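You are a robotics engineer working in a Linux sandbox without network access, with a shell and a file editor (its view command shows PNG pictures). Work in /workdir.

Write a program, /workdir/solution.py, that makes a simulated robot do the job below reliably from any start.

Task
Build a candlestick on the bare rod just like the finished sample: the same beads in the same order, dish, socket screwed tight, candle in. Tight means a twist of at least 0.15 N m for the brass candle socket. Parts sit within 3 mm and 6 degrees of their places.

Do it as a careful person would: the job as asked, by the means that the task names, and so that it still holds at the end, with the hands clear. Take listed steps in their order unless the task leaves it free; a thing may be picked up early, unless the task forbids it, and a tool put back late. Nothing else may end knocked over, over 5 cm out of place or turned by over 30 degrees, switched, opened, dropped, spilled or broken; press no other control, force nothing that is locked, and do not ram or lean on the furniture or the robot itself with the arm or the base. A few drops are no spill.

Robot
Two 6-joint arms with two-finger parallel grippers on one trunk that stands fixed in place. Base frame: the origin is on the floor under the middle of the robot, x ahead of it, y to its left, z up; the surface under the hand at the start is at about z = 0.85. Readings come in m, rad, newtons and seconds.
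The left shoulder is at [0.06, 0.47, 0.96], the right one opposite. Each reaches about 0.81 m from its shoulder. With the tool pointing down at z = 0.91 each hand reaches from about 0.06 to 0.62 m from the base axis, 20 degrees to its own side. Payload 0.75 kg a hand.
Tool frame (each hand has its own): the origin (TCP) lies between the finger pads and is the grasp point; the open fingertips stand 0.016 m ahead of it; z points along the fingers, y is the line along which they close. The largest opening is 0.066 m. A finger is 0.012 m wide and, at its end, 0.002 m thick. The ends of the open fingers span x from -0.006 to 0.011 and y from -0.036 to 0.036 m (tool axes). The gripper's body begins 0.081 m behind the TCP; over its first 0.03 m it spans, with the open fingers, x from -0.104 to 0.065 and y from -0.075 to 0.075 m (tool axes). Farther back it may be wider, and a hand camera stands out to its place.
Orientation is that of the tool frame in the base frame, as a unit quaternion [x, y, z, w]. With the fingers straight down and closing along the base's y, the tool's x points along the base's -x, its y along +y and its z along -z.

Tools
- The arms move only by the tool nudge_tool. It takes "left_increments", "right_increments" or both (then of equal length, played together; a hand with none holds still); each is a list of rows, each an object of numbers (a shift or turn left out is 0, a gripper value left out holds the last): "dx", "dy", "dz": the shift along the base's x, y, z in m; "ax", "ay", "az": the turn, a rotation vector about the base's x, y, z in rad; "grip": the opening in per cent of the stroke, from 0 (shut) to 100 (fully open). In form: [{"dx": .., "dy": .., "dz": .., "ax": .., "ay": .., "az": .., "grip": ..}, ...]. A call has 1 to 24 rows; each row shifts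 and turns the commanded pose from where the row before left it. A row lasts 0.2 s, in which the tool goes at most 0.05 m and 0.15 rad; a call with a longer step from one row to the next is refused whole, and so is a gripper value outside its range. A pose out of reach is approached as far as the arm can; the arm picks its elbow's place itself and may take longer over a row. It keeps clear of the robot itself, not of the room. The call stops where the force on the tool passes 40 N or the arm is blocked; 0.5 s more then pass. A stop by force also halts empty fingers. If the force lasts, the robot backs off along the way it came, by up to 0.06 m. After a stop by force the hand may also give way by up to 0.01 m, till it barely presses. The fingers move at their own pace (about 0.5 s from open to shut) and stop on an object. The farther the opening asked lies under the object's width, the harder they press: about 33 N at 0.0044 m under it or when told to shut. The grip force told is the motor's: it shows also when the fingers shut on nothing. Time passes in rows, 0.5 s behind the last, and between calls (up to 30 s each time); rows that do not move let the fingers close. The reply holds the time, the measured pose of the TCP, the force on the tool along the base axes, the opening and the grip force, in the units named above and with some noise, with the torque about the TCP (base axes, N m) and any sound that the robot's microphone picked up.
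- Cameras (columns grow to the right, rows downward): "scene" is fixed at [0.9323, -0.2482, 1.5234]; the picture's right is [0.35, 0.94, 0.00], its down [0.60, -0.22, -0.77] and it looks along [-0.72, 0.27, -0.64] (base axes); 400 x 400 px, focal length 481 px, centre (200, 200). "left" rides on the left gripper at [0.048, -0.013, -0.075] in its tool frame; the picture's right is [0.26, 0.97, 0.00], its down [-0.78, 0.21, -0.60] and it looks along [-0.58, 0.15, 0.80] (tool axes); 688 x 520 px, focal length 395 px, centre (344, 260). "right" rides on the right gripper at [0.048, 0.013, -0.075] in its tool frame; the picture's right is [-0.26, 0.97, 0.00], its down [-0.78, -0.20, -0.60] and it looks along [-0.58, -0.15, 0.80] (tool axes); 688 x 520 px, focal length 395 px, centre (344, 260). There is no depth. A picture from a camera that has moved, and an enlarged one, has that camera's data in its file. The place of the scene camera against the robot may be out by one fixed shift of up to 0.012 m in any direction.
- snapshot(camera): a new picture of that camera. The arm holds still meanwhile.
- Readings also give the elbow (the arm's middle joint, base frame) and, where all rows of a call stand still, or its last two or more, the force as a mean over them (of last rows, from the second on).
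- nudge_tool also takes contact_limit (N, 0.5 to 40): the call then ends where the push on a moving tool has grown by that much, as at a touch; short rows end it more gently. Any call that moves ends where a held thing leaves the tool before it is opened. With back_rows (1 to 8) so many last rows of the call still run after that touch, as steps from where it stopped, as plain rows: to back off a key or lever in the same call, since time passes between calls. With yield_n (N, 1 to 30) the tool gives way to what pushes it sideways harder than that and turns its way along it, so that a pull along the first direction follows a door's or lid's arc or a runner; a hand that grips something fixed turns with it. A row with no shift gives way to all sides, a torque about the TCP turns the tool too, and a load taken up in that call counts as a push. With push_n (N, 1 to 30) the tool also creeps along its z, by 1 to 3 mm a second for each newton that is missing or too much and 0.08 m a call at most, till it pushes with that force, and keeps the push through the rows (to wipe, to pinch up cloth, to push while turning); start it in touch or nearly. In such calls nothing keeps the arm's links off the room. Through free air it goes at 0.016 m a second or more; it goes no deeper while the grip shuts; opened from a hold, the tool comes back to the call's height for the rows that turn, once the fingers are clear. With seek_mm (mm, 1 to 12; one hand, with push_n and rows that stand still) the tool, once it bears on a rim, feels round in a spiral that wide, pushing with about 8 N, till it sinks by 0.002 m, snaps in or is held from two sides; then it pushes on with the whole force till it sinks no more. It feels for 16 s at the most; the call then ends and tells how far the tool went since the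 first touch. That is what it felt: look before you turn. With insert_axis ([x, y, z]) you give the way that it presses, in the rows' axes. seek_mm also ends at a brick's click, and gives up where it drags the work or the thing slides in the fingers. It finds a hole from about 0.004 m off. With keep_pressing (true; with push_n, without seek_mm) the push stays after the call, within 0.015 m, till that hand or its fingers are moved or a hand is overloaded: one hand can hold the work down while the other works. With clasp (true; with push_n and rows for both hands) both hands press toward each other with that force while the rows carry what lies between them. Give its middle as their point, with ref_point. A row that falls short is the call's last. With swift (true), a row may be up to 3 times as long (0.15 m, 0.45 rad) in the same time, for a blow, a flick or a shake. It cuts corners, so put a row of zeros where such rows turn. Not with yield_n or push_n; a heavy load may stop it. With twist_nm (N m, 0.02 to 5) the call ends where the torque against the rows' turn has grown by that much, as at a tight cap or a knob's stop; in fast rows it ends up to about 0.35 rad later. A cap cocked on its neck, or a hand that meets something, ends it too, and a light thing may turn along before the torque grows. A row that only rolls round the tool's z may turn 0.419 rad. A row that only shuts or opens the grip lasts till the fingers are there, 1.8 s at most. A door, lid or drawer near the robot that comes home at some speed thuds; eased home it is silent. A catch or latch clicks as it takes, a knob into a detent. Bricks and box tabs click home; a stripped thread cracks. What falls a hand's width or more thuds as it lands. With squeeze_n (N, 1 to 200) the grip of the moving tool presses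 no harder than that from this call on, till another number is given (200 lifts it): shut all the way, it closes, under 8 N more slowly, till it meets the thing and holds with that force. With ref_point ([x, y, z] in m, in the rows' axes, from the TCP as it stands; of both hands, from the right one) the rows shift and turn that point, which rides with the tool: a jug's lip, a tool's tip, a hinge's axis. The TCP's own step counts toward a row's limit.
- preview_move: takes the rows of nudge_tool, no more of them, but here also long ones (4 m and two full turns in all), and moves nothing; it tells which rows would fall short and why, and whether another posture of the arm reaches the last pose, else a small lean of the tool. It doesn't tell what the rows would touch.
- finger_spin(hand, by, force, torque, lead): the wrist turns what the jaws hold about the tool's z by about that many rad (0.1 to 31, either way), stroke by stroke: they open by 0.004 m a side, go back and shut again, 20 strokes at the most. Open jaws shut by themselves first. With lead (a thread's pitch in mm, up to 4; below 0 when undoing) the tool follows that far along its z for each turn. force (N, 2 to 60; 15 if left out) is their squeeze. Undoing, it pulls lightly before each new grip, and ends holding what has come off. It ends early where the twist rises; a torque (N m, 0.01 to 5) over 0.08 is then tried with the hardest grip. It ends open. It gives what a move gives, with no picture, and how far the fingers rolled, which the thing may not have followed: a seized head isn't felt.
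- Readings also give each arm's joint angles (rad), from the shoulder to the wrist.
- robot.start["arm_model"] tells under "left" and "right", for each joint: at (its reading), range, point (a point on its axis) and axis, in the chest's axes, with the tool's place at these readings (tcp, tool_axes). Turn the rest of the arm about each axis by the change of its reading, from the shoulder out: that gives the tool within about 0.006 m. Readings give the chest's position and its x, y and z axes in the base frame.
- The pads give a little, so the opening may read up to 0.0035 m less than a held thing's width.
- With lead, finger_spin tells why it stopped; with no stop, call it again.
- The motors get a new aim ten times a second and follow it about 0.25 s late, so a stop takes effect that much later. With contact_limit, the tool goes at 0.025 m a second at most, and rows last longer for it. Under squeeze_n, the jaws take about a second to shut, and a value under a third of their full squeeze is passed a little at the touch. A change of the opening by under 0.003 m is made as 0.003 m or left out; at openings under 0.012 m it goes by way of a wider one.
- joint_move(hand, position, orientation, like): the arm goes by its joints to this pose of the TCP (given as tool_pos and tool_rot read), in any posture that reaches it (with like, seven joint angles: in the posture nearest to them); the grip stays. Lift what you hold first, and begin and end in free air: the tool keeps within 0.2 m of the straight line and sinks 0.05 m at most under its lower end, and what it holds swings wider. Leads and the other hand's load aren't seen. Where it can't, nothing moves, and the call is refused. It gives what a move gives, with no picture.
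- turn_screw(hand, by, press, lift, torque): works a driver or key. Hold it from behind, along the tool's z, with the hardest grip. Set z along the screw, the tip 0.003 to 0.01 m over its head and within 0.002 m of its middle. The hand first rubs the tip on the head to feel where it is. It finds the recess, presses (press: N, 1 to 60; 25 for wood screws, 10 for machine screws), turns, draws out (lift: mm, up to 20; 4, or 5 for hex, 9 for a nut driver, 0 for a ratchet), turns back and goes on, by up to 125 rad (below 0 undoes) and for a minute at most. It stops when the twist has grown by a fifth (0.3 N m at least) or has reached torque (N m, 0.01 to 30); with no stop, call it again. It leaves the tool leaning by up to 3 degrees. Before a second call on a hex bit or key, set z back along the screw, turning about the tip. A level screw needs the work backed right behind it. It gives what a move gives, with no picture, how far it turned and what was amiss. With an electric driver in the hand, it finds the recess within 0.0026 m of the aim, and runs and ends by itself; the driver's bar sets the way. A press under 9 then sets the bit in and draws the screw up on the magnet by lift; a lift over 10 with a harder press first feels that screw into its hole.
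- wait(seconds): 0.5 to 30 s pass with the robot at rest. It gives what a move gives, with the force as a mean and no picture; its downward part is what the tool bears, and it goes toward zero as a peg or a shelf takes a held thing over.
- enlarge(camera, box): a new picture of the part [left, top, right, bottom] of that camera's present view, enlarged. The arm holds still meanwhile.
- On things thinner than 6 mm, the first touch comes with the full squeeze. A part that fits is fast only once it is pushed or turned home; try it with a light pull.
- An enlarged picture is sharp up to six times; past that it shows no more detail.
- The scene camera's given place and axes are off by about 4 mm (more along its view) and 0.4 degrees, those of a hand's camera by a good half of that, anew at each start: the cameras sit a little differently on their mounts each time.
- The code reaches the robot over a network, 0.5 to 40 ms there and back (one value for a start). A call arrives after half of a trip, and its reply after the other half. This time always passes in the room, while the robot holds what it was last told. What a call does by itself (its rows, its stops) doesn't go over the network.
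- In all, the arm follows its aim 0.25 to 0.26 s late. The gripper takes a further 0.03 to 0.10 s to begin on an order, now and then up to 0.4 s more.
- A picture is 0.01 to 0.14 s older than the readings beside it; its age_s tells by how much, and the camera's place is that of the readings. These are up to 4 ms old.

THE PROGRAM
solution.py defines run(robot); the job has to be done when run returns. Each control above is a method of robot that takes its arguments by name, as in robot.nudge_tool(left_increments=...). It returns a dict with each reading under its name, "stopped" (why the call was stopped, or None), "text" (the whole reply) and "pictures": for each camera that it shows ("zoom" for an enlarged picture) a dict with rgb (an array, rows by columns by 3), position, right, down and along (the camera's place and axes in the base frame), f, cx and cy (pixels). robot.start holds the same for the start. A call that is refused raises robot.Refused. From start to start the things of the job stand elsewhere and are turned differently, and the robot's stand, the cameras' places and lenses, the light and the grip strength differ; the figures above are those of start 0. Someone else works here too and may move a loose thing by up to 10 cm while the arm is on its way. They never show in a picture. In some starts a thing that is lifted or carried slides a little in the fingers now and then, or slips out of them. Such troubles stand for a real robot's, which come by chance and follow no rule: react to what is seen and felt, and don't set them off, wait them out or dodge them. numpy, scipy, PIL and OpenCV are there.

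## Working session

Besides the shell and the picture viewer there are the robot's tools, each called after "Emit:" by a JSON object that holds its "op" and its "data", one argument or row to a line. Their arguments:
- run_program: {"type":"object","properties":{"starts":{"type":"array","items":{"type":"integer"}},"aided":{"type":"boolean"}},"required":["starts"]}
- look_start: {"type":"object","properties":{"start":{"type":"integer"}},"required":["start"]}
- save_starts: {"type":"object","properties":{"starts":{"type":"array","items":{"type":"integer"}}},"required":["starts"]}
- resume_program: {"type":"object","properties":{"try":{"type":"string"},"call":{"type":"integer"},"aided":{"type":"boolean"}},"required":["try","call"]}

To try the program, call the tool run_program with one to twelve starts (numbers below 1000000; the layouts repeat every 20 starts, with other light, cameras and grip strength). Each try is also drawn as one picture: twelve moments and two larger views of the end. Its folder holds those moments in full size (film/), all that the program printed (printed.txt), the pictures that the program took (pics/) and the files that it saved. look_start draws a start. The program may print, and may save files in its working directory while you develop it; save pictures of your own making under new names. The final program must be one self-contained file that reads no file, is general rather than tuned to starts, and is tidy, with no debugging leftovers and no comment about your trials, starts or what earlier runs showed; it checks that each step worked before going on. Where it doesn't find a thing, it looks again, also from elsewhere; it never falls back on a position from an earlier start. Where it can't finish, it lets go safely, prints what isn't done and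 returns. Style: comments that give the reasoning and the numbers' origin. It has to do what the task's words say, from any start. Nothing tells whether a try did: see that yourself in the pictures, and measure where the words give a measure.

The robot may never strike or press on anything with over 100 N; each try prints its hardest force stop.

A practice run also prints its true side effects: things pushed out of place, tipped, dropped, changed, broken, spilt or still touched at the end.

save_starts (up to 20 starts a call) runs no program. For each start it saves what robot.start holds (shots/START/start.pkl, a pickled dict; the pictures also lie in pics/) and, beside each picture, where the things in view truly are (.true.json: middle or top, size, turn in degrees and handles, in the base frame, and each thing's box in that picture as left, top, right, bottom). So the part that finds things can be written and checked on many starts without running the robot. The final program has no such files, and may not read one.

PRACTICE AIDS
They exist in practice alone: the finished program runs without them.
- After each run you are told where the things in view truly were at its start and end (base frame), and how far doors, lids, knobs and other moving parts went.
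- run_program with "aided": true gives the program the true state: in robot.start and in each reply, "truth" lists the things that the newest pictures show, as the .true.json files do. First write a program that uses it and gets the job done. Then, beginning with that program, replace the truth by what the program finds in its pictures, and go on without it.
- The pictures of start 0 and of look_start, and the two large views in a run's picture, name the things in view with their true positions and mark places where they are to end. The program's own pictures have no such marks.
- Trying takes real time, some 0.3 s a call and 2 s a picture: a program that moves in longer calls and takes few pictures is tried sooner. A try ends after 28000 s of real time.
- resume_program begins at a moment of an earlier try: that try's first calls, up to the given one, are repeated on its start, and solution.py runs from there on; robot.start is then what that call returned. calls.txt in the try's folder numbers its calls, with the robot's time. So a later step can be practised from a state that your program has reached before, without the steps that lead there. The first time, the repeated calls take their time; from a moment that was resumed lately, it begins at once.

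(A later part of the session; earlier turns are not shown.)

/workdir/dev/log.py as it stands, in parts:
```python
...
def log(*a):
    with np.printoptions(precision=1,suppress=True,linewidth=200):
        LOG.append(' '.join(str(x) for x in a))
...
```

```bash
cd /workdir; sed -n 296,600p src/p6_job.py
```

```text
        poses = grasps(arm, thing, grip, shape)
        poses = poses[over_table(poses) > 0.013]
        if not len(poses):
            return -np.inf, None
        stages = [moved(poses, back=back) for back in (0, 0.015, 0.03, 0.05)] + [moved(poses, up=0.04)]
        return self.best_pose(arm, stages, hand_points(jaw_width(shape)), self.room.obstacles(without=thing), 0.006)

    def at_rod(self, arm, kind, grip):
        """The merit and the pose from which an arm can put a part on the candlestick."""
        room, shape = self.room, SHAPES[kind]
        if not -0.1 < grip < 1.7:
            return -np.inf, None
        poses = holding(shape, room.top() + shape.height / 2 * UP, arm.heading(room.top()) + SWINGS, grip)
        low = moved(poses, up=-self.depth_for(kind, grip))
        stages = [moved(poses, up=hover_gap(shape, grip) + 0.005), low, moved(low, away=0.05)]
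        return self.best_pose(arm, stages, hand_points(jaw_width(shape)), room.obstacles(without=room.foot), 0.01)

    def depth_for(self, kind, grip):
        """How far below the top the hand takes a part: to its seat, or till the rod nears the palm."""
        shape = SHAPES[kind]
        seat = self.room.top()[2] - self.room.seat(kind)[2] + shape.height / 2
        # A level hand has the rod beside its palm, but its camera hangs toward the table.
        palm = (BODY - 0.012) / np.cos(grip) if grip < 0.9 else 0.05
        return min(seat, palm + hold_offset(shape, grip)[1] + shape.height / 2)

    def takes(self, thing, relay=False):
        """The ways to take a thing off the table; one that has failed on it counts less, and twice not at all."""
        grips = GRIPS + (STEEP_GRIPS * relay if thing.upright() else TOPPLED_GRIPS)
        grips = TURNING_GRIPS if thing.axis is DOWN else grips
        shapes = [thing.shape] + DISH_BY_WALL * (relay and thing.kind == "dish" and thing.upright())
        for way in itertools.product(self.arms, grips, shapes):
            (merit, pose), (_, grip, shape), failed = self.at_table(thing, *way), way, thing.tried.count(way)
            if merit > -np.inf and failed < 2:
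                yield Take(merit - abs(grip - GRIPS[0]) - 0.5 * (abs(shape.side) + failed), pose, *way)

    def free_places(self, kind, lean=0.0, lift=0.0):
        """Where a part could be let go: between the places at which things have stood, central ones first."""
        shape = SHAPES[kind]
        places = grid(np.arange(0.2, 0.6, 0.025), np.arange(-0.4, 0.4, 0.025), [TABLE + 0.005])
        places = places[[cv2.pointPolygonTest(self.room.ground, tuple(place[:2]), True) > 0.005 for place in places]]
        gaps = gap_to(places[:, None], self.room.obstacles(without=self.room.things.get(kind)))
        gaps -= np.hypot(*shape.profile.T).max() if lean else shape.radius
        places = places[gaps > np.clip(np.percentile(gaps, 94), 0.008, 0.025)]      # 25 mm unless the table is crowded
        return [Thing(kind, np.r_[x, y, shape.rest(axis) + lift], axis)
                for x, y, _ in sorted(places, key=lambda place: abs(place[1]) + 0.5 * place[0])
                for axis in (leaning(lean)[::2] if lean else [UP])]

    def relay(self, kind, at_rod):
        """Puts a part where an arm that reaches the candlestick can take it; a bead is stood up as well."""
        thing = self.room.things.pop(kind)
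        takes, options = list(self.takes(thing, relay=True)), []
        for place in self.free_places(kind, 0 if thing.upright() or kind in BEADS else np.pi / 2) if takes else []:
            first = best_of(takes, lambda *way: self.at_table(place, *way)[0])
            second = first and best_of(self.takes(place), at_rod)
            options += [(first.merit + second.merit, place, first)] if second else []
            if len(options) == 12:
                break
        if not options:         # it may be something else that looks like it, so the search goes on elsewhere
            self.room.missed += [thing, thing]
            raise Setback("no hand can bring the %s to the rod" % name_of(kind))
        self.room.things[kind] = thing
        _, place, take = max(options, key=lambda option: option[0])
        log("relay", kind, place.centre * 1e3, take.grip, take.shape.side)  #DEV
        self.pick_up(thing, take)
        self.set_down(take.arm, place, self.at_table(place, *take[2:])[1])
        self.locate(kind, loose=True)       # it may have rocked or rolled

    def turn_over(self, thing):
        """Sets a part that is upside down upright, or on its side if it is one that rolls."""
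        take = best_of(self.takes(thing), lambda _, grip, __: -4 * grip)    # 0.1 rad more make it drop 8 mm farther
        if take is None:
            self.room.missed.append(self.room.things.pop(thing.kind))
            raise Setback("no hand can turn the %s over" % name_of(thing.kind))
        self.pick_up(thing, take)
        self.put_away(take.arm)
        self.locate(thing.kind, loose=True)

    # --- picking up and setting down

    def reach_to(self, arm, pose, near):
        """Moves straight to a pose, and makes sure that nothing has held the hand back."""
        arm.straight(*place_and_axes(pose), step=0.008)
        arm.settle(*place_and_axes(pose), near=near, height=near)
        if np.linalg.norm(arm.p - pose[:3]) > near + 0.003:
            raise Setback("something is in the hand's way")

    def pick_up(self, thing, take):
        kind, (_, planned, arm, grip, shape) = thing.kind, take
        thing.tried.append((arm, grip, shape))
        self.go(arm, moved(planned, back=0.05))
        view = arm.look()
        fits = self.room.observe(view, LOOSE)
        log("pick", kind, arm.name, "yaw %.2f tilt %.2f" % tuple(planned[3:]), thing.centre * 1e3, kind in fits and ((fits[kind].centre - thing.centre) * 1e3, round(fits[kind].merit, 2)), len(fits), "miss", np.median(MISS[arm.name]).round(2))  #DEV
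        if kind not in fits:
            self.room.missed.append(self.room.things.pop(kind))
        if thing.unsure and (kind not in fits or fits[kind].merit < 0.8):
            self.room.find_part(view, kind, fallen=True)
        if self.room.things.get(kind) is not thing:
            raise Setback("it isn't where it was")
        if self.room.check() > 0.008 or self.room.things.get(kind) is not thing:
            raise Setback("things have been moved")
        arm.grip(jaw_width(shape))
        goal = min(grasps(arm, thing, grip, shape), key=lambda pose: np.abs(pose - planned)[3:].sum())
        for back, near in ((0.03, 0.002), (0.006, 0.0015), (0, 0.001)):
            self.reach_to(arm, moved(goal, back=back), near)
        arm.grip(0, squeeze_n=15)
        arm.rest()
        log("   width %.1f" % (arm.width * 1e3), "of %.1f" % (shape.width * 1e3), (arm.p - goal[:3]) * 1e3)  #DEV
        del self.room.things[kind]
        if not holds(arm, shape):
            raise Setback("the fingers missed it")
        x, _, z = arm.R.T @ (thing.centre - arm.p)      # the closing fingers have drawn it to their middle
        arm.load = Thing(kind, (x, -shape.aside, z), tool_axes(0, grip).T @ UP)
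        arm.load.shape = shape
        arm.straight(arm.p + 0.04 * UP, step=0.01)

    def fetch(self, kind):
        """Takes a part from the table; returns the arm that holds it."""
        at_rod = functools.cache(lambda arm, grip, _: self.at_rod(arm, kind, grip)[0])
        for _ in range(3):
            thing = self.room.things[kind]
            take = best_of(self.takes(thing), at_rod)
            if take and (thing.upright() or kind not in BEADS):     # a toppled bead hides its hole
                self.pick_up(thing, take)
                return take.arm
            if thing.axis is DOWN:
                self.turn_over(thing)
            else:
                self.relay(kind, at_rod)
        raise Setback("it is out of reach")

    def set_down(self, arm, place, pose):
        self.go(arm, moved(pose, up=0.04))
        if place.kind in ("candle", "socket"):  # tall parts have to come down straight
            with contextlib.suppress(Setback):
                self.see_load(arm)
        axis = place.axis * np.sign(place.axis @ arm.R @ arm.load.axis)
        for gap in (0.015, 0.004):
            self.carry(arm, place.centre + gap * UP, axis, near=0.002)
        arm.sink(arm.p[2] - self.carrying(arm, place.centre, axis)[0][2] + 0.001)
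        x, y, _ = arm.p + arm.R @ arm.load.centre
        self.room.things[place.kind] = Thing(place.kind, (x, y, place.centre[2]), place.axis)
        self.let_go(arm, back=0.05)

    def put_away(self, arm):
        """Sets the load down wherever there is most room for it, from as low as the gripper's body allows."""
        load, grip = arm.load, arm.grip_tilt()
        if load.shape.rolls:
            lean = 0 if -0.5 < grip < 0.85 else np.pi / 2
        elif grip > 2:          # it can't be turned all the way, but tips upright from 7 degrees past its edge
            lean = np.arctan2(load.shape.radius, load.shape.height / 2) - 0.12
        else:                   # the table rights a flat part that has swung in the fingers
            lean, grip = 0, np.clip(grip, -0.3, 0.8)
            load.axis = tool_axes(0, grip).T @ UP
        for lift in np.arange(0, 0.06, 0.004):
            places = self.free_places(load.kind, lean, lift)
            options = [(*self.at_table(place, arm, grip, load.shape), place) for place in places]
            merit, pose, place = max(options, key=lambda option: option[0], default=(-np.inf, None, None))
            if merit > -np.inf:
                log("put away", load.kind, place.centre * 1e3, "lean %.2f lift %.3f" % (lean, lift), pose[3:], "merit %.2f" % merit)  #DEV
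                return self.set_down(arm, place, pose)
        raise Setback("there is no room to put it down")

    def let_go(self, arm, **retreat):
        arm.grip(jaw_width(arm.load.shape))
        arm.load = None
        arm.straight(*place_and_axes(moved(arm.pose(), **retreat)), step=0.01)

    # --- putting on the rod

    def fit_load(self, arm, view, shift=0.006, lean=0.12):
        """The held part's pose in a view. The fingers hide none of it from their own camera."""
        if view.camera is arm:
            view.free[:] = 1
        return fit_part(view, arm.load.kind, arm.p + arm.R @ arm.load.centre, arm.R @ arm.load.axis, shift, lean, shift)

    def see_load(self, arm):
        """Measures how the part sits in the fingers; returns the view and the fit."""
        view = arm.look()
        if not holds(arm, arm.load.shape):
            raise Setback("it has slipped out")
        fit = self.fit_load(arm, view)
        if fit.support < 0.7:       # it may have slid or swung farther, but a wide search also suits by chance
            wide = self.fit_load(arm, view, 0.015, 0.4)
            fit = wide if wide.support > fit.support + 0.2 else fit
        log("   load sup %.2f" % fit.support, (arm.R.T @ (fit.centre - arm.p) - arm.load.centre) * 1e3, "lean %.3f" % angle(arm.R.T @ fit.axis, arm.load.axis))  #DEV
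        if fit.support < 0.5:
            raise Setback("it can't be made out in the fingers")
        arm.load.centre, arm.load.axis = arm.R.T @ (fit.centre - arm.p), arm.R.T @ fit.axis
        return view, fit

    def aim(self, arm):
        """Measures the held part against the candlestick's top; returns where that is for this arm, or None.

        Each camera sees both, so its own errors drop out; one supplies the depth that the other lacks.
        """
        room, load = self.room, arm.load
        view, part = self.see_load(arm)
        view.block(arm.p + load.points() @ arm.R.T, 3)
        pairs = [(part, room.fit_top(view, room.top()))]
        top = pairs[0][1].centre if pairs[0][1].support > 0.55 else room.top()
        both = np.vstack([column(*top[:2], 0.03, part.centre[2] + 0.03, FOOT_TOP), arm.p + load.points() @ arm.R.T])
        view = room.hide_arms(room.scene.look_at(both))
        part = self.fit_load(arm, view, 0.002, 0.03)
        view.block(arm.p + load.points() @ arm.R.T, 3)
        pairs.append((part, room.fit_top(view, top)))
        for a, b in pairs: log("   part sup %.2f seen %.2f" % (a.support, a.seen), "top sup %.2f seen %.2f" % (b.support, b.seen), (b.centre - room.top()) * 1e3, np.sqrt(np.diag(b.doubt))[:3] * 1e3, "d", (a.centre - b.centre) * 1e3)  #DEV
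        held = pairs[0][0].centre
        pairs = [(a, b) for a, b in pairs if min(a.support, b.support) > 0.55 and b.seen > 0.25]
        if not any(b.seen > 0.33 for _, b in pairs):
            return None
        # Where it was last seen counts too, as good to 2 mm: the candle hides the socket from the hand.
        top = held - fuse([a.centre - b.centre for a, b in pairs] + [held - room.top()],
                          [(a.doubt + b.doubt)[:3, :3] for a, b in pairs] + [0.002 ** 2 * np.eye(3)])
        log("   top", (top - room.top()) * 1e3)  #DEV
        room.foot.centre[:2] = top[:2]
        return top

    def check_foot(self):
        room = self.room
        foot = room.follow_foot(room.overview(), room.foot, room.level(), room.sample)
        if flat(foot.centre - room.foot.centre) > 0.008:
            raise Lost("the candlestick has been moved")

    def sight(self, arm, over):
        """Aims with the load's middle at `over`, or farther back and aside where hand and load hide the top.

        From there the top lies well inside the hand's picture, and clear of the widest load.
        """
        for aside in ((0, 0), (-0.04, 0.035), (-0.04, -0.035)):
            here, place = arm.pose(), over + about(2, arm.pose()[3]) @ np.r_[aside, 0]
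            if any(aside):
                self.check_foot()
                way = between([here, np.r_[self.carrying(arm, place)[0], here[3:]]], 0.012)
                gaps = clearance(arm, way, cloud_of(arm), self.room.obstacles(without=self.room.foot))
                log("   aside", aside, "gap %.3f reach %.3f" % (gaps.min(), reach_margin(arm, way).min()))  #DEV
                if min(gaps.min(), reach_margin(arm, way).min()) < 0.008:
                    continue
            self.carry(arm, place, near=0.003)
            top = self.aim(arm)
            if top is not None:
                return top
        raise Lost("the candlestick isn't where it was")

    def carrying(self, arm, centre, axis=UP):
        """The tool's pose at which its load has this middle and axis."""
        R = turn(np.cross(arm.R @ arm.load.axis, axis)) @ arm.R
        return centre - R @ arm.load.centre, R

    def carry(self, arm, centre, axis=UP, near=None):
        """Brings the load's middle straight to a place; returns how far it stays above."""
        p, R = self.carrying(arm, centre, axis)
        arm.straight(p, R, step=0.004)
        if near:
            arm.settle(p, R, near=near, height=near)
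        if not holds(arm, arm.load.shape):
            raise Setback("it has slipped out")
        return arm.p[2] - p[2]

    def enter(self, arm, touching, depth):
        """Lowers the load from just over the place at which it touches; tells whether it goes in.

        The joints stick and slip by a millimetre or two. A part that comes down beside its
        hole rests there lightly, and drops in as it is slid toward the middle.
        """
        for gap in (0.016, 0.007):
            self.carry(arm, touching + gap * UP)
        p, R = self.carrying(arm, touching)
        arm.line_up(p, R)
        log("   lined up", (arm.p - p) * 1e3)  #DEV
        for step in range(6):
            if step % 2:
                arm.adjust((p - arm.p) * [1, 1, 0], np.zeros(3), upright=0.1, shoulder=False)
            else:
                arm.sink(np.clip(arm.p[2] - p[2], 0, 0.02) + (0.005 if step == 0 else 0.003))
            log("   enter", step, (arm.p - p) * 1e3)  #DEV
            if arm.p[2] < p[2] - depth:
                return True
        return False

    def lower(self, arm, touching, last):
        """Takes a load that has gone in down to the depth `last`, or till it sticks."""
        for depth in np.linspace(0.005, last, int((last - 0.005) / 0.018) + 2)[1:]:
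            lag = self.carry(arm, touching - depth * UP)
            log("   depth %.0f lag %.1f" % (depth * 1e3, lag * 1e3), arm.force)  #DEV
            if lag > 0.008:
                break

    def confirm_on(self, arm, touching, depth):
        """Looks whether the load is that deep: caught on the top, it slides or swings in the fingers instead."""
        fit = self.see_load(arm)[1]
        log("   on sup %.2f" % fit.support, (fit.centre - touching) * 1e3, "lean %.3f" % angle(fit.axis, UP))  #DEV
        if fit.centre[2] > touching[2] - depth or flat(fit.centre - touching) > 0.012 or angle(fit.axis, UP) > 0.3:
            raise Setback("it hasn't gone on")

    def mount(self, arm):
        """Puts the load on the rod, or into the socket, and lets go."""
        room, shape, kind, grip = self.room, arm.load.shape, arm.load.kind, arm.grip_tilt()
        half, gap = shape.height / 2 * UP, hover_gap(shape, grip) * UP
        merit, pose = self.at_rod(arm, kind, grip)
        if merit == -np.inf or shape.side:
            self.put_away(arm)
            raise Setback("it can't be put on with this grip")
        self.go(arm, pose)
        # If two tries fail, the cameras err: it feels about, first along their line of sight.
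```

```bash
cd /workdir; grep -H "  check " runs/0[2-4]*/log.txt | grep -v start59 | awk '{print $1,$3,$5,$7,$9}' | sort -k4 -n -r | awk '$3>0.6' | head -30; echo; grep -H "  check " runs/0[2-4]*/log.txt | grep -v start59 | wc -l; echo; grep -n -E "SETBACK|steady|screw|touch|pressed|socket sup|twist|SCREWED|pick green|stop" runs/041_start62/log.txt | cut -c1-220 | head -70
```

```text
runs/022_start7/log.txt: socket 0.88 0.95 0.42
runs/022_start7/log.txt: socket 1.00 0.92 0.40
runs/020_start5/log.txt: socket 1.00 0.88 0.54
runs/020_start5/log.txt: socket 1.00 0.88 0.54
runs/020_start5/log.txt: socket 1.00 0.88 0.51
runs/020_start5/log.txt: socket 1.00 0.87 0.53
runs/020_start5/log.txt: socket 1.00 0.87 0.53
runs/022_start7/log.txt: socket 1.00 0.86 0.42
runs/022_start7/log.txt: socket 1.00 0.85 0.42
runs/022_start7/log.txt: socket 1.00 0.85 0.40
runs/022_start7/log.txt: socket 1.00 0.85 0.40
runs/022_start7/log.txt: socket 1.00 0.85 0.40
runs/020_start5/log.txt: socket 1.00 0.85 0.52
runs/022_start7/log.txt: socket 1.00 0.84 0.41
runs/022_start7/log.txt: socket 1.00 0.84 0.41
runs/022_start7/log.txt: socket 1.00 0.84 0.41
runs/022_start7/log.txt: socket 1.00 0.84 0.41
runs/022_start7/log.txt: socket 1.00 0.84 0.41
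runs/022_start7/log.txt: socket 1.00 0.84 0.39
runs/022_start7/log.txt: socket 1.00 0.84 0.39
runs/022_start7/log.txt: socket 1.00 0.84 0.39
runs/022_start7/log.txt: socket 1.00 0.84 0.39
runs/022_start7/log.txt: socket 1.00 0.84 0.38
runs/022_start7/log.txt: socket 1.00 0.83 0.43
runs/022_start7/log.txt: socket 1.00 0.83 0.42
runs/022_start7/log.txt: socket 1.00 0.83 0.42
runs/022_start7/log.txt: socket 1.00 0.83 0.41
runs/020_start5/log.txt: socket 1.00 0.80 0.49
runs/020_start5/log.txt: socket 1.00 0.79 0.50
runs/020_start5/log.txt: socket 1.00 0.77 0.49

94

92:SETBACK put_on ('pink',) things have been moved 191
143:pick green right yaw -0.14 tilt 0.60 [ 306.6 -315.1  863. ] (array([ 0.4, -0.6, -0. ]), np.float64(1.0)) 2 miss 1.02
144:SETBACK put_on ('green',) something is in the hand's way 326
145:pick green right yaw -0.04 tilt 0.70 [ 306.6 -315.2  863. ] (array([ 0.6, -0.4, -0. ]), np.float64(0.99)) 2 miss 1.06
185:steady right merit 1.37 swing -0.64
186:   touch [-0.4  0.6  0.2] [-0.7 -5.9  2.3]
187:   pressed [-0.5 -0.4 -0.1] [ 1.3  0.5 22.8]
189:screw left tilt 0.30 1.3 -1.3
190:  socket sup 1.00 seen 1.00 [ 2.  -0.4 -1.2] [ 361.3   36.6 1037.6]
191:  twist/Fz 5 5 3 2 0 2 5 7 8 | 2 4 3 2 -3 -3 -4 -5 -5 sure 0.000 
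193:  socket sup 0.98 seen 1.00 [-0.9  2.   0.3] [ 360.4   38.7 1037.9]
194:  twist/Fz 6 5 5 1 5 1 3 4 3 | 8 6 6 7 0 0 -0 -1 1 sure 0.009 
196:  socket sup 0.99 seen 1.00 [ 0.9  2.6 -0.1] [ 360.    39.  1037.8]
197:  twist/Fz 6 3 6 2 6 1 -3 -2 2 | 8 8 7 6 4 1 1 -1 0 sure 0.011 
199:  socket sup 0.99 seen 1.00 [ 0.7  2.3 -0.5] [ 359.5   39.9 1037.2]
200:  twist/Fz 3 -2 -1 1 -1 0 6 0 -1 | 8 6 6 8 7 2 2 2 1 sure -0.020 
202:  socket sup 0.97 seen 1.00 [ 0.2  2.6 -0.4] [ 358.9   41.1 1036.8]
203:  twist/Fz 1 -1 -0 3 1 4 1 -2 1 | 8 7 7 5 6 1 0 1 1 sure -0.020 
205:  socket sup 0.96 seen 1.00 [ 0.3  2.3 -0.4] [ 358.6   41.8 1036.5]
206:  twist/Fz -1 -0 1 3 -3 1 3 1 0 | 7 6 7 8 6 2 2 1 1 sure -0.024 
208:  socket sup 0.97 seen 1.00 [ 0.5  1.8 -0.5] [ 358.3   43.2 1036. ]
209:  twist/Fz 1 3 1 5 0 -2 -1 -1 -4 | 7 7 7 7 7 2 2 1 0 sure -0.017 
211:  socket sup 0.97 seen 1.00 [ 0.9  2.3 -0.3] [ 358.1   44.3 1035.7]
212:  twist/Fz 1 1 1 -1 -1 -2 1 3 -4 | 8 7 7 7 4 2 2 -0 0 sure -0.026 
214:  socket sup 0.97 seen 1.00 [ 0.4  2.2 -0.5] [ 358.2   46.4 1035.1]
215:  twist/Fz -3 3 -2 -1 -5 -0 -1 -1 3 | 7 7 7 7 6 3 1 1 1 sure -0.035 
217:  socket sup 0.95 seen 1.00 [ 0.1  2.6 -0.7] [ 358.4   48.  1034.4]
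218:  twist/Fz 1 1 1 -2 2 -1 1 -5 -1 | 3 3 3 2 0 0 -0 -0 -0 sure -0.028 
220:  socket sup 0.95 seen 1.00 [ 2.4  2.9 -0.3] [ 359.3   51.2 1034.1]
221:  twist/Fz 3 5 -1 -2 1 2 -3 -1 -4 | 7 7 4 7 4 2 1 1 0 sure -0.021 
223:  socket sup 0.97 seen 1.00 [ 2.2  2.4 -0.1] [ 359.8   53.3 1033.9]
224:  twist/Fz -3 -4 -1 -2 2 -1 -1 -2 2 | 7 6 6 5 4 2 1 2 0 sure -0.036 
226:  socket sup 0.97 seen 1.00 [ 0.8  2.8 -0.6] [ 359.4   54.4 1033.4]
227:  twist/Fz -3 3 -3 -1 -3 2 -2 -0 0 | 6 6 6 6 5 2 2 -1 -0 sure -0.035 
229:  socket sup 0.95 seen 1.00 [ 1.4  2.4 -0.3] [ 360.    57.5 1033.1]
230:  twist/Fz -1 -0 2 -1 -2 -2 -0 -0 5 | 5 6 5 5 -2 -0 0 0 -0 sure -0.028 
232:SETBACK put_on ('socket',) stopped in row 10 (right hand): the force on the tool passed its limit at 40 N (the readings are from after the stop); the commanded pose is now the measured one 708
237:steady right merit 1.37 swing -0.64
238:   touch [-1.  -1.2 -0.2] [-2.  -5.5  1.5]
239:   pressed [-0.6 -1.2 -0.3] [ 1.3 -1.8 20.6]
241:screw left tilt 0.00 1.4 -1.4
242:  socket sup 0.97 seen 1.00 [ 0.9 -1.1 -0.9] [ 362.5   59.6 1032.2]
243:  twist/Fz 1 3 -1 -2 -2 0 2 -1 2 | -2 2 -0 3 3 -1 -0 -4 -3 sure 0.000 
245:  socket sup 0.96 seen 1.00 [-1.   2.7 -0.1] [ 361.4   62.2 1032.1]
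246:  twist/Fz 5 5 1 8 6 3 8 10 | 13 17 12 13 17 10 10 2 sure 0.032 
248:  socket sup 1.00 seen 1.00 [ 1.3  2.9 -0.8] [ 361.2   63.2 1031.3]
249:  twist/Fz 10 8 12 12 12 11 13 11 10 14 16 15 | 4 -6 -12 -8 -4 -8 -3 6 0 -4 -0 6 sure 0.102 
251:  socket sup 1.00 seen 1.00 [-1.2  0.6  0.1] [ 360.7   63.7 1031.4]
252:  twist/Fz 18 15 13 19 19 19 19 25 | -5 5 -9 -6 -1 1 -0 0 sure 0.166 
254:  socket sup 0.98 seen 1.00 [-0.4  0.4 -0.2] [ 360.8   64.1 1031.2]
255:  twist/Fz 23 21 | 0 6 sure 0.161 
257:  socket sup 0.99 seen 1.00 [-0.5  0.3 -0.1] [ 360.7   64.3 1031.1]
259:SCREWED 0.166 level 0.0
```

```bash
cd /workdir; cat src/p3_arm.py
```

```text
# ----------------------------------------------------------------------------------------
# The arms: geometry, the errors of their readings, and moving against joint friction.
# ----------------------------------------------------------------------------------------

TIP = 0.016                     # the fingertips stand this far ahead of the TCP
OPEN = 0.066
ROW = ("dx", "dy", "dz", "ax", "ay", "az")
JOINTS = [0, 1, 3, 4, 5, 6]     # of the seven readings, the third is a dummy
# The hands' cameras in the tool's frame: the described places, to a tenth of a millimetre.
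CAMERA_PLACE = {"left": np.array([0.0477, -0.0125, -0.0749]), "right": np.array([0.0477, 0.0125, -0.0749])}
# Half the width of each joint's dead band (rad), measured by moving it to and fro.
DEAD_BAND = np.array([2.5, 18, 8, 3, 4, 3]) * 0.001
# How far each joint rests below its command (rad per N m of the arm's own weight), and how
# stiffly it presses (N m per rad); both from commands set against readings.
SAG = np.array([0, 3.3, 1.3, 8, 5, 0]) * 0.001
STIFFNESS = np.array([70, 165, 240, 18, 58, 12])


def about(axis, a):
    """Rotation matrices about y (1) or z (2), for an array of angles."""
    i, j = (axis + 1) % 3, (axis + 2) % 3
    R = np.zeros(np.shape(a) + (3, 3))
    R[..., axis, axis] = 1
    R[..., i, i] = R[..., j, j] = np.cos(a)
    R[..., j, i] = np.sin(a)
    R[..., i, j] = -np.sin(a)
    return R


def tool_axes(yaw, tilt):
    """Fingers down and closing level, then tipped by `tilt` toward the heading `yaw`."""
    return about(2, yaw) @ about(1, np.pi - np.asarray(tilt))


def wrap(a):
    return (a + np.pi) % (2 * np.pi) - np.pi


def picture_axes(picture):
    return Rotation.from_matrix(np.c_[picture["right"], picture["down"], picture["along"]]).as_matrix()


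def finger_bodies(width):
    """Each finger as two convex bodies (tool frame): from its tip to its knee, and on to its root.

    The corners are fitted to the fingers' outlines in the hands' pictures.
    """
    bodies = []
    for side in (-1, 1):
        tip = [(x, y, TIP) for x in (-0.001, 0.0093) for y in (0, 0.002)]
        knee = [(x, y, -0.040) for x in (-0.022, 0.027) for y in (0.002, 0.025)]
        root = [(x, y, z) for y in (0.002, 0.028)
                for x, z in ((-0.027, -0.055), (0.036, -0.046), (0.036, -0.060), (-0.02, -0.081), (0.02, -0.081))]
        for body in (tip + knee, knee + root):
            bodies.append((np.array(body) + [0, width / 2, 0]) * [1, side, 1])
    return bodies


class Arm:
    """One arm. Its joint angles q are: heading, upper arm's lean, elbow, roll, pitch, roll.

    "Read" poses are those that the motors tell; p and R are the true ones, in the frame in
    which the table is level at TABLE.
    """

    # How large the errors tend to be: joint offsets (6, rad), give under weight (4, rad per
    # N m), the camera's turn (3, rad), the shoulder's shift (3, m), the camera's shift (3, m).
    SPREAD = 0.001 * np.array([20, 8, 12, 40, 20, 40, 0.3, 1.5, 2, 5, 4, 4, 2, 3, 3, 2, 2, 2, 2])

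    def __init__(self, robot, name):
        self.robot, self.name, self.other = robot, name, None
        start, model = robot.start, robot.start["arm_model"][name]
        chest = np.array(start["chest position"])
        points = np.array(model["point"])[JOINTS] + chest
        tcp = np.array(model["tcp"]) + chest
        self.shoulder = points[1]
        self.links = np.linalg.norm([points[2] - points[1], points[4] - points[2], tcp - points[4]], axis=1)
        q = self.joints_for(tcp, np.array(model["tool_axes"]).T)[0]
        self.signs = np.sign(np.sum(self.jacobian(q)[3:].T * np.array(model["axis"])[JOINTS], axis=1))
        self.zero = q - self.signs * np.array(model["at"])[JOINTS]
        self.limits = np.sort(self.zero[:, None] + self.signs[:, None] * np.array(model["range"])[JOINTS])

        picture = start["pictures"][name]
        R = Rotation.from_quat(start[name + "_tool_rot"]).as_matrix()
        self.white = white_of(picture["rgb"])
        self.camera_axes = R.T @ picture_axes(picture)
        # The TCP's reading and the camera's place differ by a fixed bias of a millimetre or so.
        self.bias = start[name + "_tool_pos"] - (picture["position"] - R @ CAMERA_PLACE[name])
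        self.errors, self.calibrated = np.zeros(len(self.SPREAD)), False
        self.lead = np.zeros(6)         # where each joint's command lies in its dead band
        self.readings = 1
        self.load = None                # the Thing in the fingers, in the tool's frame
        self.push = 0.0                 # the force with which it is to press down
        self.note(start)
        # The commanded pose can't be read. It follows the rows exactly, and where it began
        # is averaged from the places at which the joints come to rest.
        self.command, self.rests = self.pose_for(self.q + self.strain(self.q)), 1
        self.open_view = self.view_of(picture)

    # --- geometry

    def chain(self, q):
        """Elbow, wrist, TCP, and the frames after the forearm, its roll, and at the tool."""
        q = np.asarray(q)
        heading = about(2, q[..., 0])
        elbow = self.shoulder + self.links[0] * (heading @ about(1, q[..., 1]))[..., 2]
        forearm = heading @ about(1, q[..., 1] + q[..., 2])
        wrist = elbow + self.links[1] * forearm[..., 2]
        rolled = forearm @ about(2, q[..., 3])
        R = rolled @ about(1, q[..., 4]) @ about(2, q[..., 5])
        return elbow, wrist, wrist + self.links[2] * R[..., 2], forearm, rolled, R

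    def pose_for(self, q):
        chain = self.chain(q)
        return chain[2], chain[5]

    def jacobian(self, q):
        elbow, wrist, p, forearm, rolled, R = self.chain(q)
        axes = np.array([UP, forearm[:, 1], forearm[:, 1], forearm[:, 2], rolled[:, 1], R[:, 2]])
        return np.vstack([np.cross(axes, p - [self.shoulder, self.shoulder, elbow, wrist, wrist, wrist]).T, axes.T])

    def joints_for(self, p, R):
        """Joint angles (elbow up) for a pose, and the length by which the arm could still stretch."""
        a, b, c = self.links
        d = p - c * R[..., 2] - self.shoulder
        far = np.linalg.norm(d, axis=-1)
        heading = np.arctan2(d[..., 1], d[..., 0])
        bend = np.arccos(np.clip((far ** 2 - a * a - b * b) / (2 * a * b), -1, 1))
        lean = np.arccos(d[..., 2] / far) - np.arctan2(b * np.sin(bend), a + b * np.cos(bend))
        W = np.swapaxes(about(2, heading) @ about(1, lean + bend), -1, -2) @ R
        return np.stack([heading, lean, bend, np.arctan2(W[..., 1, 2], W[..., 0, 2]),
                         np.arccos(np.clip(W[..., 2, 2], -1, 1)),
                         np.arctan2(W[..., 2, 1], -W[..., 2, 0])], axis=-1), a + b - far

    def weight(self, q):
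        """The torque of the arm's own weight about each joint."""
        elbow, wrist, _, forearm, rolled, R = self.chain(q)
        # The links as point masses (kg), as usual for an arm of this size.
        upper = (0.8, 0.3 * self.shoulder + 0.7 * elbow)
        lower = (0.7, (elbow + wrist) / 2)
        hand = (0.9, wrist + 0.08 * R[..., 2] - 0.015 * R[..., 0])
        torques = [sum(np.sum(np.cross(at - pivot, -9.81 * mass * UP) * axis, -1) for mass, at in masses)
                   for pivot, axis, masses in ((self.shoulder, forearm[..., 1], (upper, lower, hand)),
                                               (elbow, forearm[..., 1], (lower, hand)),
                                               (wrist, forearm[..., 2], (hand,)),
                                               (wrist, rolled[..., 1], (hand,)))]
        return np.stack([0 * torques[0], *torques, 0 * torques[0]], -1)

    def joint_errors(self, q, errors):
        """True minus read joint angles: a fixed offset, and a give in step with the weight's torque."""
        return errors[:6] + self.weight(q) * np.r_[0, errors[6:10], 0]

    def strain(self, q):
        """How far the commands have to lie off these joint angles to bear the arm and to push."""
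        return -SAG * self.weight(q) - self.push * self.jacobian(q)[2] / STIFFNESS

    def true_pose(self, p, R, errors=None):
        """Where the tool truly is when it is read at p, R."""
        errors = self.errors if errors is None else errors
        q = self.joints_for(p, R)[0]
        (p0, R0), (p1, R1) = self.pose_for(q), self.pose_for(q + self.joint_errors(q, errors))
        return p + p1 - p0 + errors[13:16], R1 @ np.swapaxes(R0, -1, -2) @ R

    def read_joints(self, p, R):
        """The joint readings at which the tool is truly at p, R."""
        true = self.joints_for(p - self.errors[13:16], R)[0]
        return true - self.joint_errors(true - self.joint_errors(true, self.errors), self.errors)

    def camera_pose(self, p, R, errors=None):
        """The camera's true place and axes when the tool is read at p, R."""
        errors = self.errors if errors is None else errors
        p, R = self.true_pose(p, R, errors)
        return p + R @ (CAMERA_PLACE[self.name] + errors[16:]), R @ turn(errors[10:13]) @ self.camera_axes

    # --- readings and pictures

    def note(self, reply):
        n = self.name
        self.q = self.zero + self.signs * np.array(reply[n + "_joint angles"])[JOINTS]
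        self.width = reply[n + "_gripper_width"]
        self.force = np.array(reply.get(n + "_mean force", reply[n + "_ft_force"]))  #DEV
        self.twist = reply[n + "_wrist_torque"][2]      # what resists a clockwise turn
        # The joints tell the tool's orientation with less noise than its own reading has,
        # once their zeros have been averaged from many readings.
        p = reply[n + "_tool_pos"] - self.bias
        self.readings += 1
        drift = wrap(self.joints_for(p, Rotation.from_quat(reply[n + "_tool_rot"]).as_matrix())[0] - self.q)
        self.zero += drift / min(self.readings, 30)
        self.set_read(p, self.pose_for(self.q + drift / min(self.readings, 30))[1])
        return reply

    def set_read(self, p, R):
        self.read = p, R
        self.p, self.R = self.true_pose(p, R)

    def pose(self):
        """The tool's present place, yaw and tilt."""
        yaw = self.facing(self.p, np.arctan2(-self.R[0, 1], self.R[1, 1]))
        return np.r_[self.p, yaw, np.arctan2(self.R[:2, 2] @ [np.cos(yaw), np.sin(yaw)], -self.R[2, 2])]

    def heading(self, places):
        """The direction in which these places lie from the shoulder."""
        return np.arctan2(places[..., 1] - self.shoulder[1], places[..., 0] - self.shoulder[0])

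    def facing(self, place, yaw):
        """The same yaw, counted so that the wrist is turned by under half a turn."""
        return self.heading(place) + wrap(yaw - self.heading(place))

    def grip_tilt(self):
        """The tilt at which the load is upright."""
        return np.arctan2(-self.load.axis[0], -self.load.axis[2])

    def view_of(self, picture):
        R = picture_axes(picture) @ self.camera_axes.T
        self.set_read(picture["position"] - R @ CAMERA_PLACE[self.name], R)
        view = View(picture, self, self.read)
        for body in finger_bodies(self.width):
            view.block(self.p + body @ self.R.T, view.f * 0.009)
        view.keep()
        return view

    def look(self):
        """A picture, once the arm has come to rest: pictures are a little older than readings."""
        self.rest()
        return self.view_of(self.robot.snapshot(camera=self.name)["pictures"][self.name])

    def would_see(self, poses, points):
        """From each pose, which points the camera would see past the open fingers, and how far off."""
        R = tool_axes(poses[:, 3], poses[:, 4])
        local = (points - poses[:, None, :3]) @ R - CAMERA_PLACE[self.name]
        local = local @ self.camera_axes
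        pixels = self.open_view.centre + self.open_view.f * local[..., :2] / np.maximum(local[..., 2:], 0.001)
        # 25 px from the fingers and the picture's edge leave room for a part and for errors.
        free = cv2.erode(self.open_view.kept, np.ones((51, 51)), borderValue=0)
        return pick(free, np.clip(pixels, -9, 9000)) > 0.5, np.linalg.norm(local, axis=2)

    def bodies(self):
        """The arm as convex bodies, for what it hides from the other cameras."""
        boxes = [grid((-0.036, 0.036), (-0.075, 0.075), (-0.081, -0.12)),
                 grid((-0.104, 0.065), (-0.03, 0.03), (-0.07, -0.15))]
        elbow, wrist = self.chain(self.q)[:2]
        cube = grid(*[(-0.035, 0.035)] * 3)
        links = [np.vstack([a + cube, b + cube]) for a, b in ((elbow, wrist), (wrist, (wrist + self.p) / 2))]
        return [self.p + body @ self.R.T for body in finger_bodies(self.width) + boxes] + links

    # --- moving

    def send(self, rows, **options):
        try:
            reply = self.note(self.robot.nudge_tool(**{self.name + "_increments": rows}, **options))
        except self.robot.Refused as refusal:
            raise Setback(str(refusal))
        if reply["stopped"]:            # the robot then takes both measured poses as its commands
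            for arm in (self, self.other):
                arm.note(reply)
                arm.command, arm.rests, arm.push, arm.lead = arm.read, 2, 0.0, np.zeros(6)
            raise Setback(reply["stopped"])
        if "out of reach" in reply["text"]:     # that row was the last, and the command lies where the arm got to
            self.command, self.rests, self.lead = self.pose_for(self.q + self.strain(self.q)), 1, np.zeros(6)
            raise Setback("the arm has fallen short")
        for row in rows:
            step = np.array([row.get(key, 0) for key in ROW])
            self.command = self.command[0] + step[:3], turn(step[3:]) @ self.command[1]

    def steer(self, changes):
        """Takes the joints' commands through these changes from where they are, a row or more each."""
        # With the wrist nearly straight, the command's two rolls may be far from the arm's.
        start = self.joints_for(*(self.command if self.q[4] > 0.2 else self.read))[0]
        p, R = self.pose_for(start + np.vstack([np.zeros(6), changes]))
        rows = []
        for shift, twist in zip(np.diff(p, axis=0), rotvec(R[1:] @ np.swapaxes(R[:-1], 1, 2))):
            n = int(max(np.linalg.norm(shift) / 0.048, np.linalg.norm(twist) / 0.145)) + 1
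            rows += [dict(zip(ROW, (np.r_[shift, twist] / n).tolist()))] * n
        for i in range(0, len(rows), 24):
            self.send(rows[i:i + 24])

    def press(self, force):
        """Changes the force with which the tool presses on what it rests on.

        The shoulder does the pushing, once its command has crossed its dead band.
        """
        before, self.push = self.strain(self.q) + self.lead, force
        self.lead[1] = DEAD_BAND[1]
        self.steer(np.arange(1, 5)[:, None] / 4 * (self.strain(self.q) + self.lead - before))

    def rest(self, seconds=0.5):
        self.note(self.robot.wait(seconds=seconds))

    def grip(self, width, **options):
        self.send([{"grip": float(np.clip(100 * width / OPEN, 0, 100))}], **options)

    def follow(self, changes, least, bound=False):
        """Takes the joints through these changes from their present angles, one row each.

        A joint stays put till its command has crossed its dead band, so the command leads
        by that much, wherever the joint is to go farther than `least`. A `bound` hand goes
        as the thing in its fingers lets it, so its readings tell nothing of the bands.
        """
        start = self.q.copy()
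        lead, turning_point, commands = self.lead.copy(), np.zeros(6), [self.lead.copy()]
        for change, ahead in zip(changes, np.vstack([changes[1:], changes[-1:]])):
            way = np.sign(ahead - turning_point) * (np.abs(ahead - turning_point) > least)
            lead = np.where(way != 0, way * DEAD_BAND, lead)
            turning_point = np.where(way != 0, ahead, turning_point)
            commands.append(change + lead)
        strains = [self.strain(start + change) - self.strain(start) for change in changes]
        self.steer(np.array(commands[1:]) - commands[0] + strains)
        if bound:
            self.lead = lead
            return
        # A joint that slid has its command at the band's edge; one that didn't is short of it.
        moved = self.q - start
        slid = (np.abs(changes).max(axis=0) > 0.03) | (moved * lead > 0.002 * DEAD_BAND)
        short = np.clip(commands[-1] - moved, -0.9 * DEAD_BAND, 0.9 * DEAD_BAND)
        self.lead = np.where(slid, np.sign(lead) * DEAD_BAND, short)
        if slid[1] and slid[2] and np.abs(changes[-1, :5]).max() > 0.1:
            self.rests += 1
            (p, R), count = self.command, min(self.rests, 15)
            p1, R1 = self.pose_for(self.joints_for(*self.read)[0] + self.lead + self.strain(self.q))
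            self.command = p + (p1 - p) / count, turn(rotvec(R1 @ R.T) / count) @ R

    def through(self, p, R):
        """Takes the tool through these true poses; a joint isn't troubled for under 0.0015 rad."""
        q = np.unwrap(np.vstack([self.joints_for(*self.read)[0], self.read_joints(p, R)]), axis=0)
        changes = q[1:] - q[0]
        self.follow(changes * (np.abs(changes).max(axis=0) > 0.0015), 0.0015)

    def straight(self, p, R=None, step=0.02):
        """Moves the tool on a straight line, in rows of about `step`."""
        twist = np.zeros(3) if R is None else rotvec(R @ self.R.T)
        n = int(max(np.linalg.norm(p - self.p) / step, np.linalg.norm(twist) / (5 * step))) + 1
        s = np.arange(1, n + 1)[:, None] / n
        self.through(self.p + s * (p - self.p), turn(s * twist) @ self.R)

    def adjust(self, shift, twist, upright, shoulder=True):
        """A small move, by those joints that make it most surely.

        Taking up a dead band jolts the tool by about a fifth of the band, and a joint's travel
        is good to a sixth, so it can be better to leave a joint alone. `upright` weighs an
        error in height against one to the side; 0.02 rad weigh as much as 1 mm.
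        """
        weights = np.array([1, 1, upright, 0.05, 0.05, 0.02])
        J, wanted = self.jacobian(self.q) * weights[:, None], np.r_[shift, twist] * weights
        options_by_cost = []
        for free in itertools.product((0, 1), {0, shoulder}, *[(0, 1)] * 4):
            K = J * free
            change = np.linalg.solve(K.T @ K + np.diag(np.sum(J ** 2, axis=0)) / 400, K.T @ wanted)
            doubt = free * (np.abs(np.sign(change) * DEAD_BAND - self.lead) / 10 + np.abs(change) / 6 + 0.0003)
            options_by_cost.append((np.sum((J @ change - wanted) ** 2) + np.sum((J * doubt) ** 2), change))
        change = min(options_by_cost, key=lambda option: option[0])[1]
        self.glide(change, np.linalg.norm(shift))

    def glide(self, change, length):
        """Changes the joint angles evenly, at 15 mm a second."""
        n = int(length / 0.003) + 2
        self.follow(np.arange(1, n + 1)[:, None] / n * change, 0.0002)

    def sink(self, distance):
        """Lowers the tool by the shoulder alone. At the rod's height that is nearly straight down."""
        self.glide(-distance / self.jacobian(self.q)[2, 1] * np.eye(6)[1], abs(distance))

    def line_up(self, p, R, near=0.0008, tries=6):
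        """Brings the tool to where the shoulder alone will take it down through p."""
        for _ in range(tries):
            arc = self.jacobian(self.q)[:3, 1]
            shift = p - self.p - (p - self.p)[2] * arc / arc[2]
            if flat(shift) < near:
                break
            self.adjust(shift, rotvec(R @ self.R.T), upright=0.25, shoulder=False)

    def settle(self, p, R, near=0.001, height=0.002, level=0.015, tries=5):
        """Corrects what a move has left over, till the tool is this near its aim."""
        for _ in range(tries):
            shift, twist = p - self.p, rotvec(R @ self.R.T)
            if flat(shift) < near and abs(shift[2]) < height and flat(twist) < level:
                break
            self.adjust(shift, twist, upright=near / height)


def box_around(picture, t, R, points):
    """The box of a camera's view, in its own proportions, that holds these points."""
    size = np.array(picture["rgb"].shape[1::-1], float)
    local = (np.reshape(points, (-1, 3)) - t) @ R
    u = [picture["cx"], picture["cy"]] + picture["f"] * local[:, :2] / np.maximum(local[:, 2:], 0.01)
    half = size / 2 * np.clip((np.ptp(u, axis=0) / size).max(), 1 / 6, 1)      # sharp up to six times
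    middle = np.clip((u.min(0) + u.max(0)) / 2, half, size - half)
    return np.r_[middle - half, middle + half].round(1).tolist()
```

```bash
cd /workdir; cat > dev/drift.py <<'E'
import glob,re,sys,numpy as np
for f in sorted(sum([glob.glob('runs/%s*/log.txt'%p) for p in sys.argv[1:]],[])):
    P=[];D=[];S=[];st=[]
    for l in open(f):
        if l.startswith('  socket sup'):
            m=re.findall(r'\[([^\]]*)\]',l)
            D.append(np.array(m[0].split(),float));P.append(np.array(m[1].split(),float))
        if l.startswith('screw '): S.append(' '.join(l.split()[1:]))
        if l.startswith('steady'): st.append(l.split()[3])
    if len(P)>3:
        P=np.array(P);D=np.array(D)
        print(f.split('/')[1],len(P),'drift',(P[-1]-P[1])[:2].round(1),'max %.1f'%np.linalg.norm((P-P[1])[:,:2],axis=1).max(),'disc',np.median(D[2:,:2],axis=0).round(1),S,st)
E
python3 dev/drift.py 029 037 038 041; sed -n 186,236p runs/041_start62/log.txt | grep -E "end|   \[" | cut -c1-200; cat dev/e16.py
```

```text
029_start18 30 drift [  1.8 -14. ] max 14.1 disc [ 0.2 -0.2] ['right tilt 0.45 1.0 -1.0'] ['1.37']
029_start22 20 drift [-3.   3.6] max 4.8 disc [0.8 0.8] ['left tilt 0.30 1.3 -1.3'] ['1.37']
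029_start25 21 drift [-2.7 -2.7] max 4.1 disc [0.1 0. ] ['right tilt 0.60 1.1 -1.1'] ['1.37']
029_start3 22 drift [-2.  -3.4] max 4.3 disc [-0.4 -0.1] ['right tilt 0.45 1.1 -1.1'] ['1.37']
029_start4 25 drift [ -3.  -21.4] max 21.6 disc [ 0.1 -0.8] ['right tilt 0.00 1.4 -1.4'] ['1.37']
029_start6 19 drift [-3.9  5. ] max 6.6 disc [0.1 0.2] ['left tilt 0.60 1.3 -1.3'] ['1.37']
037_start41 19 drift [-1.9  2.3] max 3.2 disc [0.2 0.6] ['left tilt 0.00 1.4 -1.4'] ['1.37']
037_start42 19 drift [-3.8  4.6] max 6.0 disc [0.4 1. ] ['left tilt 0.30 1.3 -1.3'] ['1.37']
037_start44 25 drift [ -1.7 -12.5] max 12.6 disc [-0.5 -0.4] ['right tilt 0.00 1.4 -1.4'] ['1.37']
037_start45 28 drift [-0.3 -7.9] max 8.4 disc [-1.2  0.6] ['right tilt 0.60 1.1 -1.1'] ['1.37']
037_start46 20 drift [ 3.8 -2.6] max 4.6 disc [ 0.3 -0.6] ['left tilt 0.45 1.2 -1.2'] ['1.37']
037_start47 19 drift [-1.7 -3.5] max 3.9 disc [ 1.3 -0.7] ['right tilt 0.60 1.3 -1.3'] ['1.37']
037_start48 27 drift [ -0.9 -18.5] max 18.5 disc [-0.5  0.1] ['right tilt 0.45 1.1 -1.1'] ['1.37']
037_start49 20 drift [-1.2  2.4] max 3.3 disc [0.  1.7] ['left tilt 0.00 1.4 -1.4'] ['1.37']
037_start56 21 drift [-0.8 -2.9] max 3.3 disc [ 1.2 -0.8] ['right tilt 0.45 1.2 -1.2'] ['1.37']
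038_start43 19 drift [-3.7 -3.9] max 5.7 disc [ 0.9 -0.5] ['right tilt 0.60 1.3 -1.3'] ['1.37']
038_start50 18 drift [-0.6  1.1] max 2.3 disc [0.6 0.9] ['left tilt 0.00 1.4 -1.4'] ['1.37']
038_start51 18 drift [-1.2  1.2] max 2.1 disc [0.7 0.7] ['left tilt 0.00 1.4 -1.4'] ['1.37']
038_start52 18 drift [-3.  -5.8] max 6.6 disc [-0.2 -0.7] ['right tilt 0.30 1.3 -1.3'] ['1.37']
038_start53 18 drift [ 0.3 -0.5] max 1.1 disc [-0.4  1.2] ['right tilt 0.00 1.4 -1.4'] ['1.37']
038_start54 18 drift [-0.9  1.4] max 2.1 disc [0.4 0.1] ['left tilt 0.00 1.4 -1.4'] ['1.37']
038_start55 19 drift [ 0.7 -0.1] max 1.8 disc [1.2 0. ] ['right tilt 0.15 1.3 -1.3'] ['1.37']
038_start57 19 drift [-1.6  2.8] max 3.3 disc [0.  0.9] ['left tilt 0.00 1.4 -1.4'] ['1.37', '1.37', '1.37']
041_start40 20 drift [-1.4  2.3] max 2.8 disc [0.9 0.6] ['left tilt 0.30 1.2 -1.2'] ['1.37']
041_start51 18 drift [-1.   1.1] max 1.5 disc [-0.   0.4] ['left tilt 0.00 1.4 -1.4'] ['1.37']
041_start57 21 drift [-2.6  5.1] max 5.7 disc [-0.2  1.3] ['left tilt 0.00 1.4 -1.4'] ['1.37']
041_start58 24 drift [-0.8 -2. ] max 2.6 disc [ 0.  -0.3] ['right tilt 0.45 1.0 -1.0'] ['1.37']
041_start60 21 drift [-1.5  2.2] max 3.7 disc [0.5 0.2] ['left tilt 0.30 1.2 -1.2'] ['1.37']
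041_start61 18 drift [-0.2  1.1] max 1.3 disc [2.  2.1] ['left tilt 0.00 1.4 -1.4'] ['1.37']
041_start62 20 drift [ 0.3 25.6] max 25.6 disc [0.6 2.3] ['left tilt 0.30 1.3 -1.3', 'left tilt 0.00 1.4 -1.4'] ['1.37', '1.37']
041_start63 21 drift [2.3 1.5] max 2.7 disc [0.1 0.7] ['right tilt 0.45 1.1 -1.1'] ['1.37']
041_start64 19 drift [-0.2 -4.4] max 4.6 disc [ 0.2 -0.4] ['right tilt 0.00 1.4 -1.4'] ['1.37']
    [ -40.   -18.9 -165.1] Fz 23 T 0.00 w 50.2 [0.353, 0.037, 1.039] -87.0 0 298.0
  end [-2.9 -0.3  1.6] Fz -5 T 0.08 w 47.9 [0.353, 0.037, 1.039] -88.0 0 299.0
  end [-2.  -1.6 -0.6] Fz 1 T 0.11 w 26.7 [0.353, 0.038, 1.038] -87.0 0 149.0
  end [-2.2 -1.5 -0.3] Fz 0 T 0.11 w 26.4 [0.353, 0.038, 1.038] -87.0 0 0.0
  end [-1.   0.1  0.1] Fz 1 T 0.08 w 26.7 [0.352, 0.04, 1.037] -86.0 0 210.0
  end [-1.3 -0.7 -0.7] Fz 1 T 0.10 w 26.4 [0.352, 0.04, 1.037] -85.0 0 60.0
  end [-1.4  0.5 -0.2] Fz 1 T 0.09 w 26.4 [0.351, 0.042, 1.037] -84.0 0 270.0
  end [-1.7 -0.7 -0.4] Fz 0 T 0.05 w 26.4 [0.351, 0.043, 1.036] -83.0 0 121.0
  end [-1.9 -0.2  0.2] Fz 0 T 0.04 w 26.4 [0.351, 0.045, 1.036] -81.0 0 331.0
  end [-0.7  0.3 -0. ] Fz 1 T 0.11 w 26.7 [0.351, 0.046, 1.035] -80.0 0 182.0
  end [-1.1  0.2 -3.1] Fz -0 T 0.07 w 26.7 [0.352, 0.05, 1.035] -76.0 0 30.0
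  end [-2.5 -1.4 -1.2] Fz 0 T 0.04 w 26.4 [0.352, 0.052, 1.035] -73.0 0 240.0
  end [-1.4 -1.2 -0.8] Fz 0 T 0.10 w 26.7 [0.353, 0.053, 1.034] -72.0 0 90.0
  end [-2.2  0.8 -1.1] Fz -0 T 0.08 w 26.7 [0.352, 0.056, 1.034] -69.0 0 298.0
  end [-0.6  1.9 -1.5] Fz -0 T 0.13 w 26.7 [0.354, 0.06, 1.033] -64.0 0 145.0
_run=run
def run(robot):
    import traceback,time
    robot=Rec(robot); t0=time.time()
    try: _run(robot)
    except Exception: log(traceback.format_exc()); print('EXC')
    finally:
        log('real %.0f s cpu %.0f'%(time.time()-t0,time.process_time()))
        robot.save(); open('log.txt','w').write('\n'.join(LOG))
```

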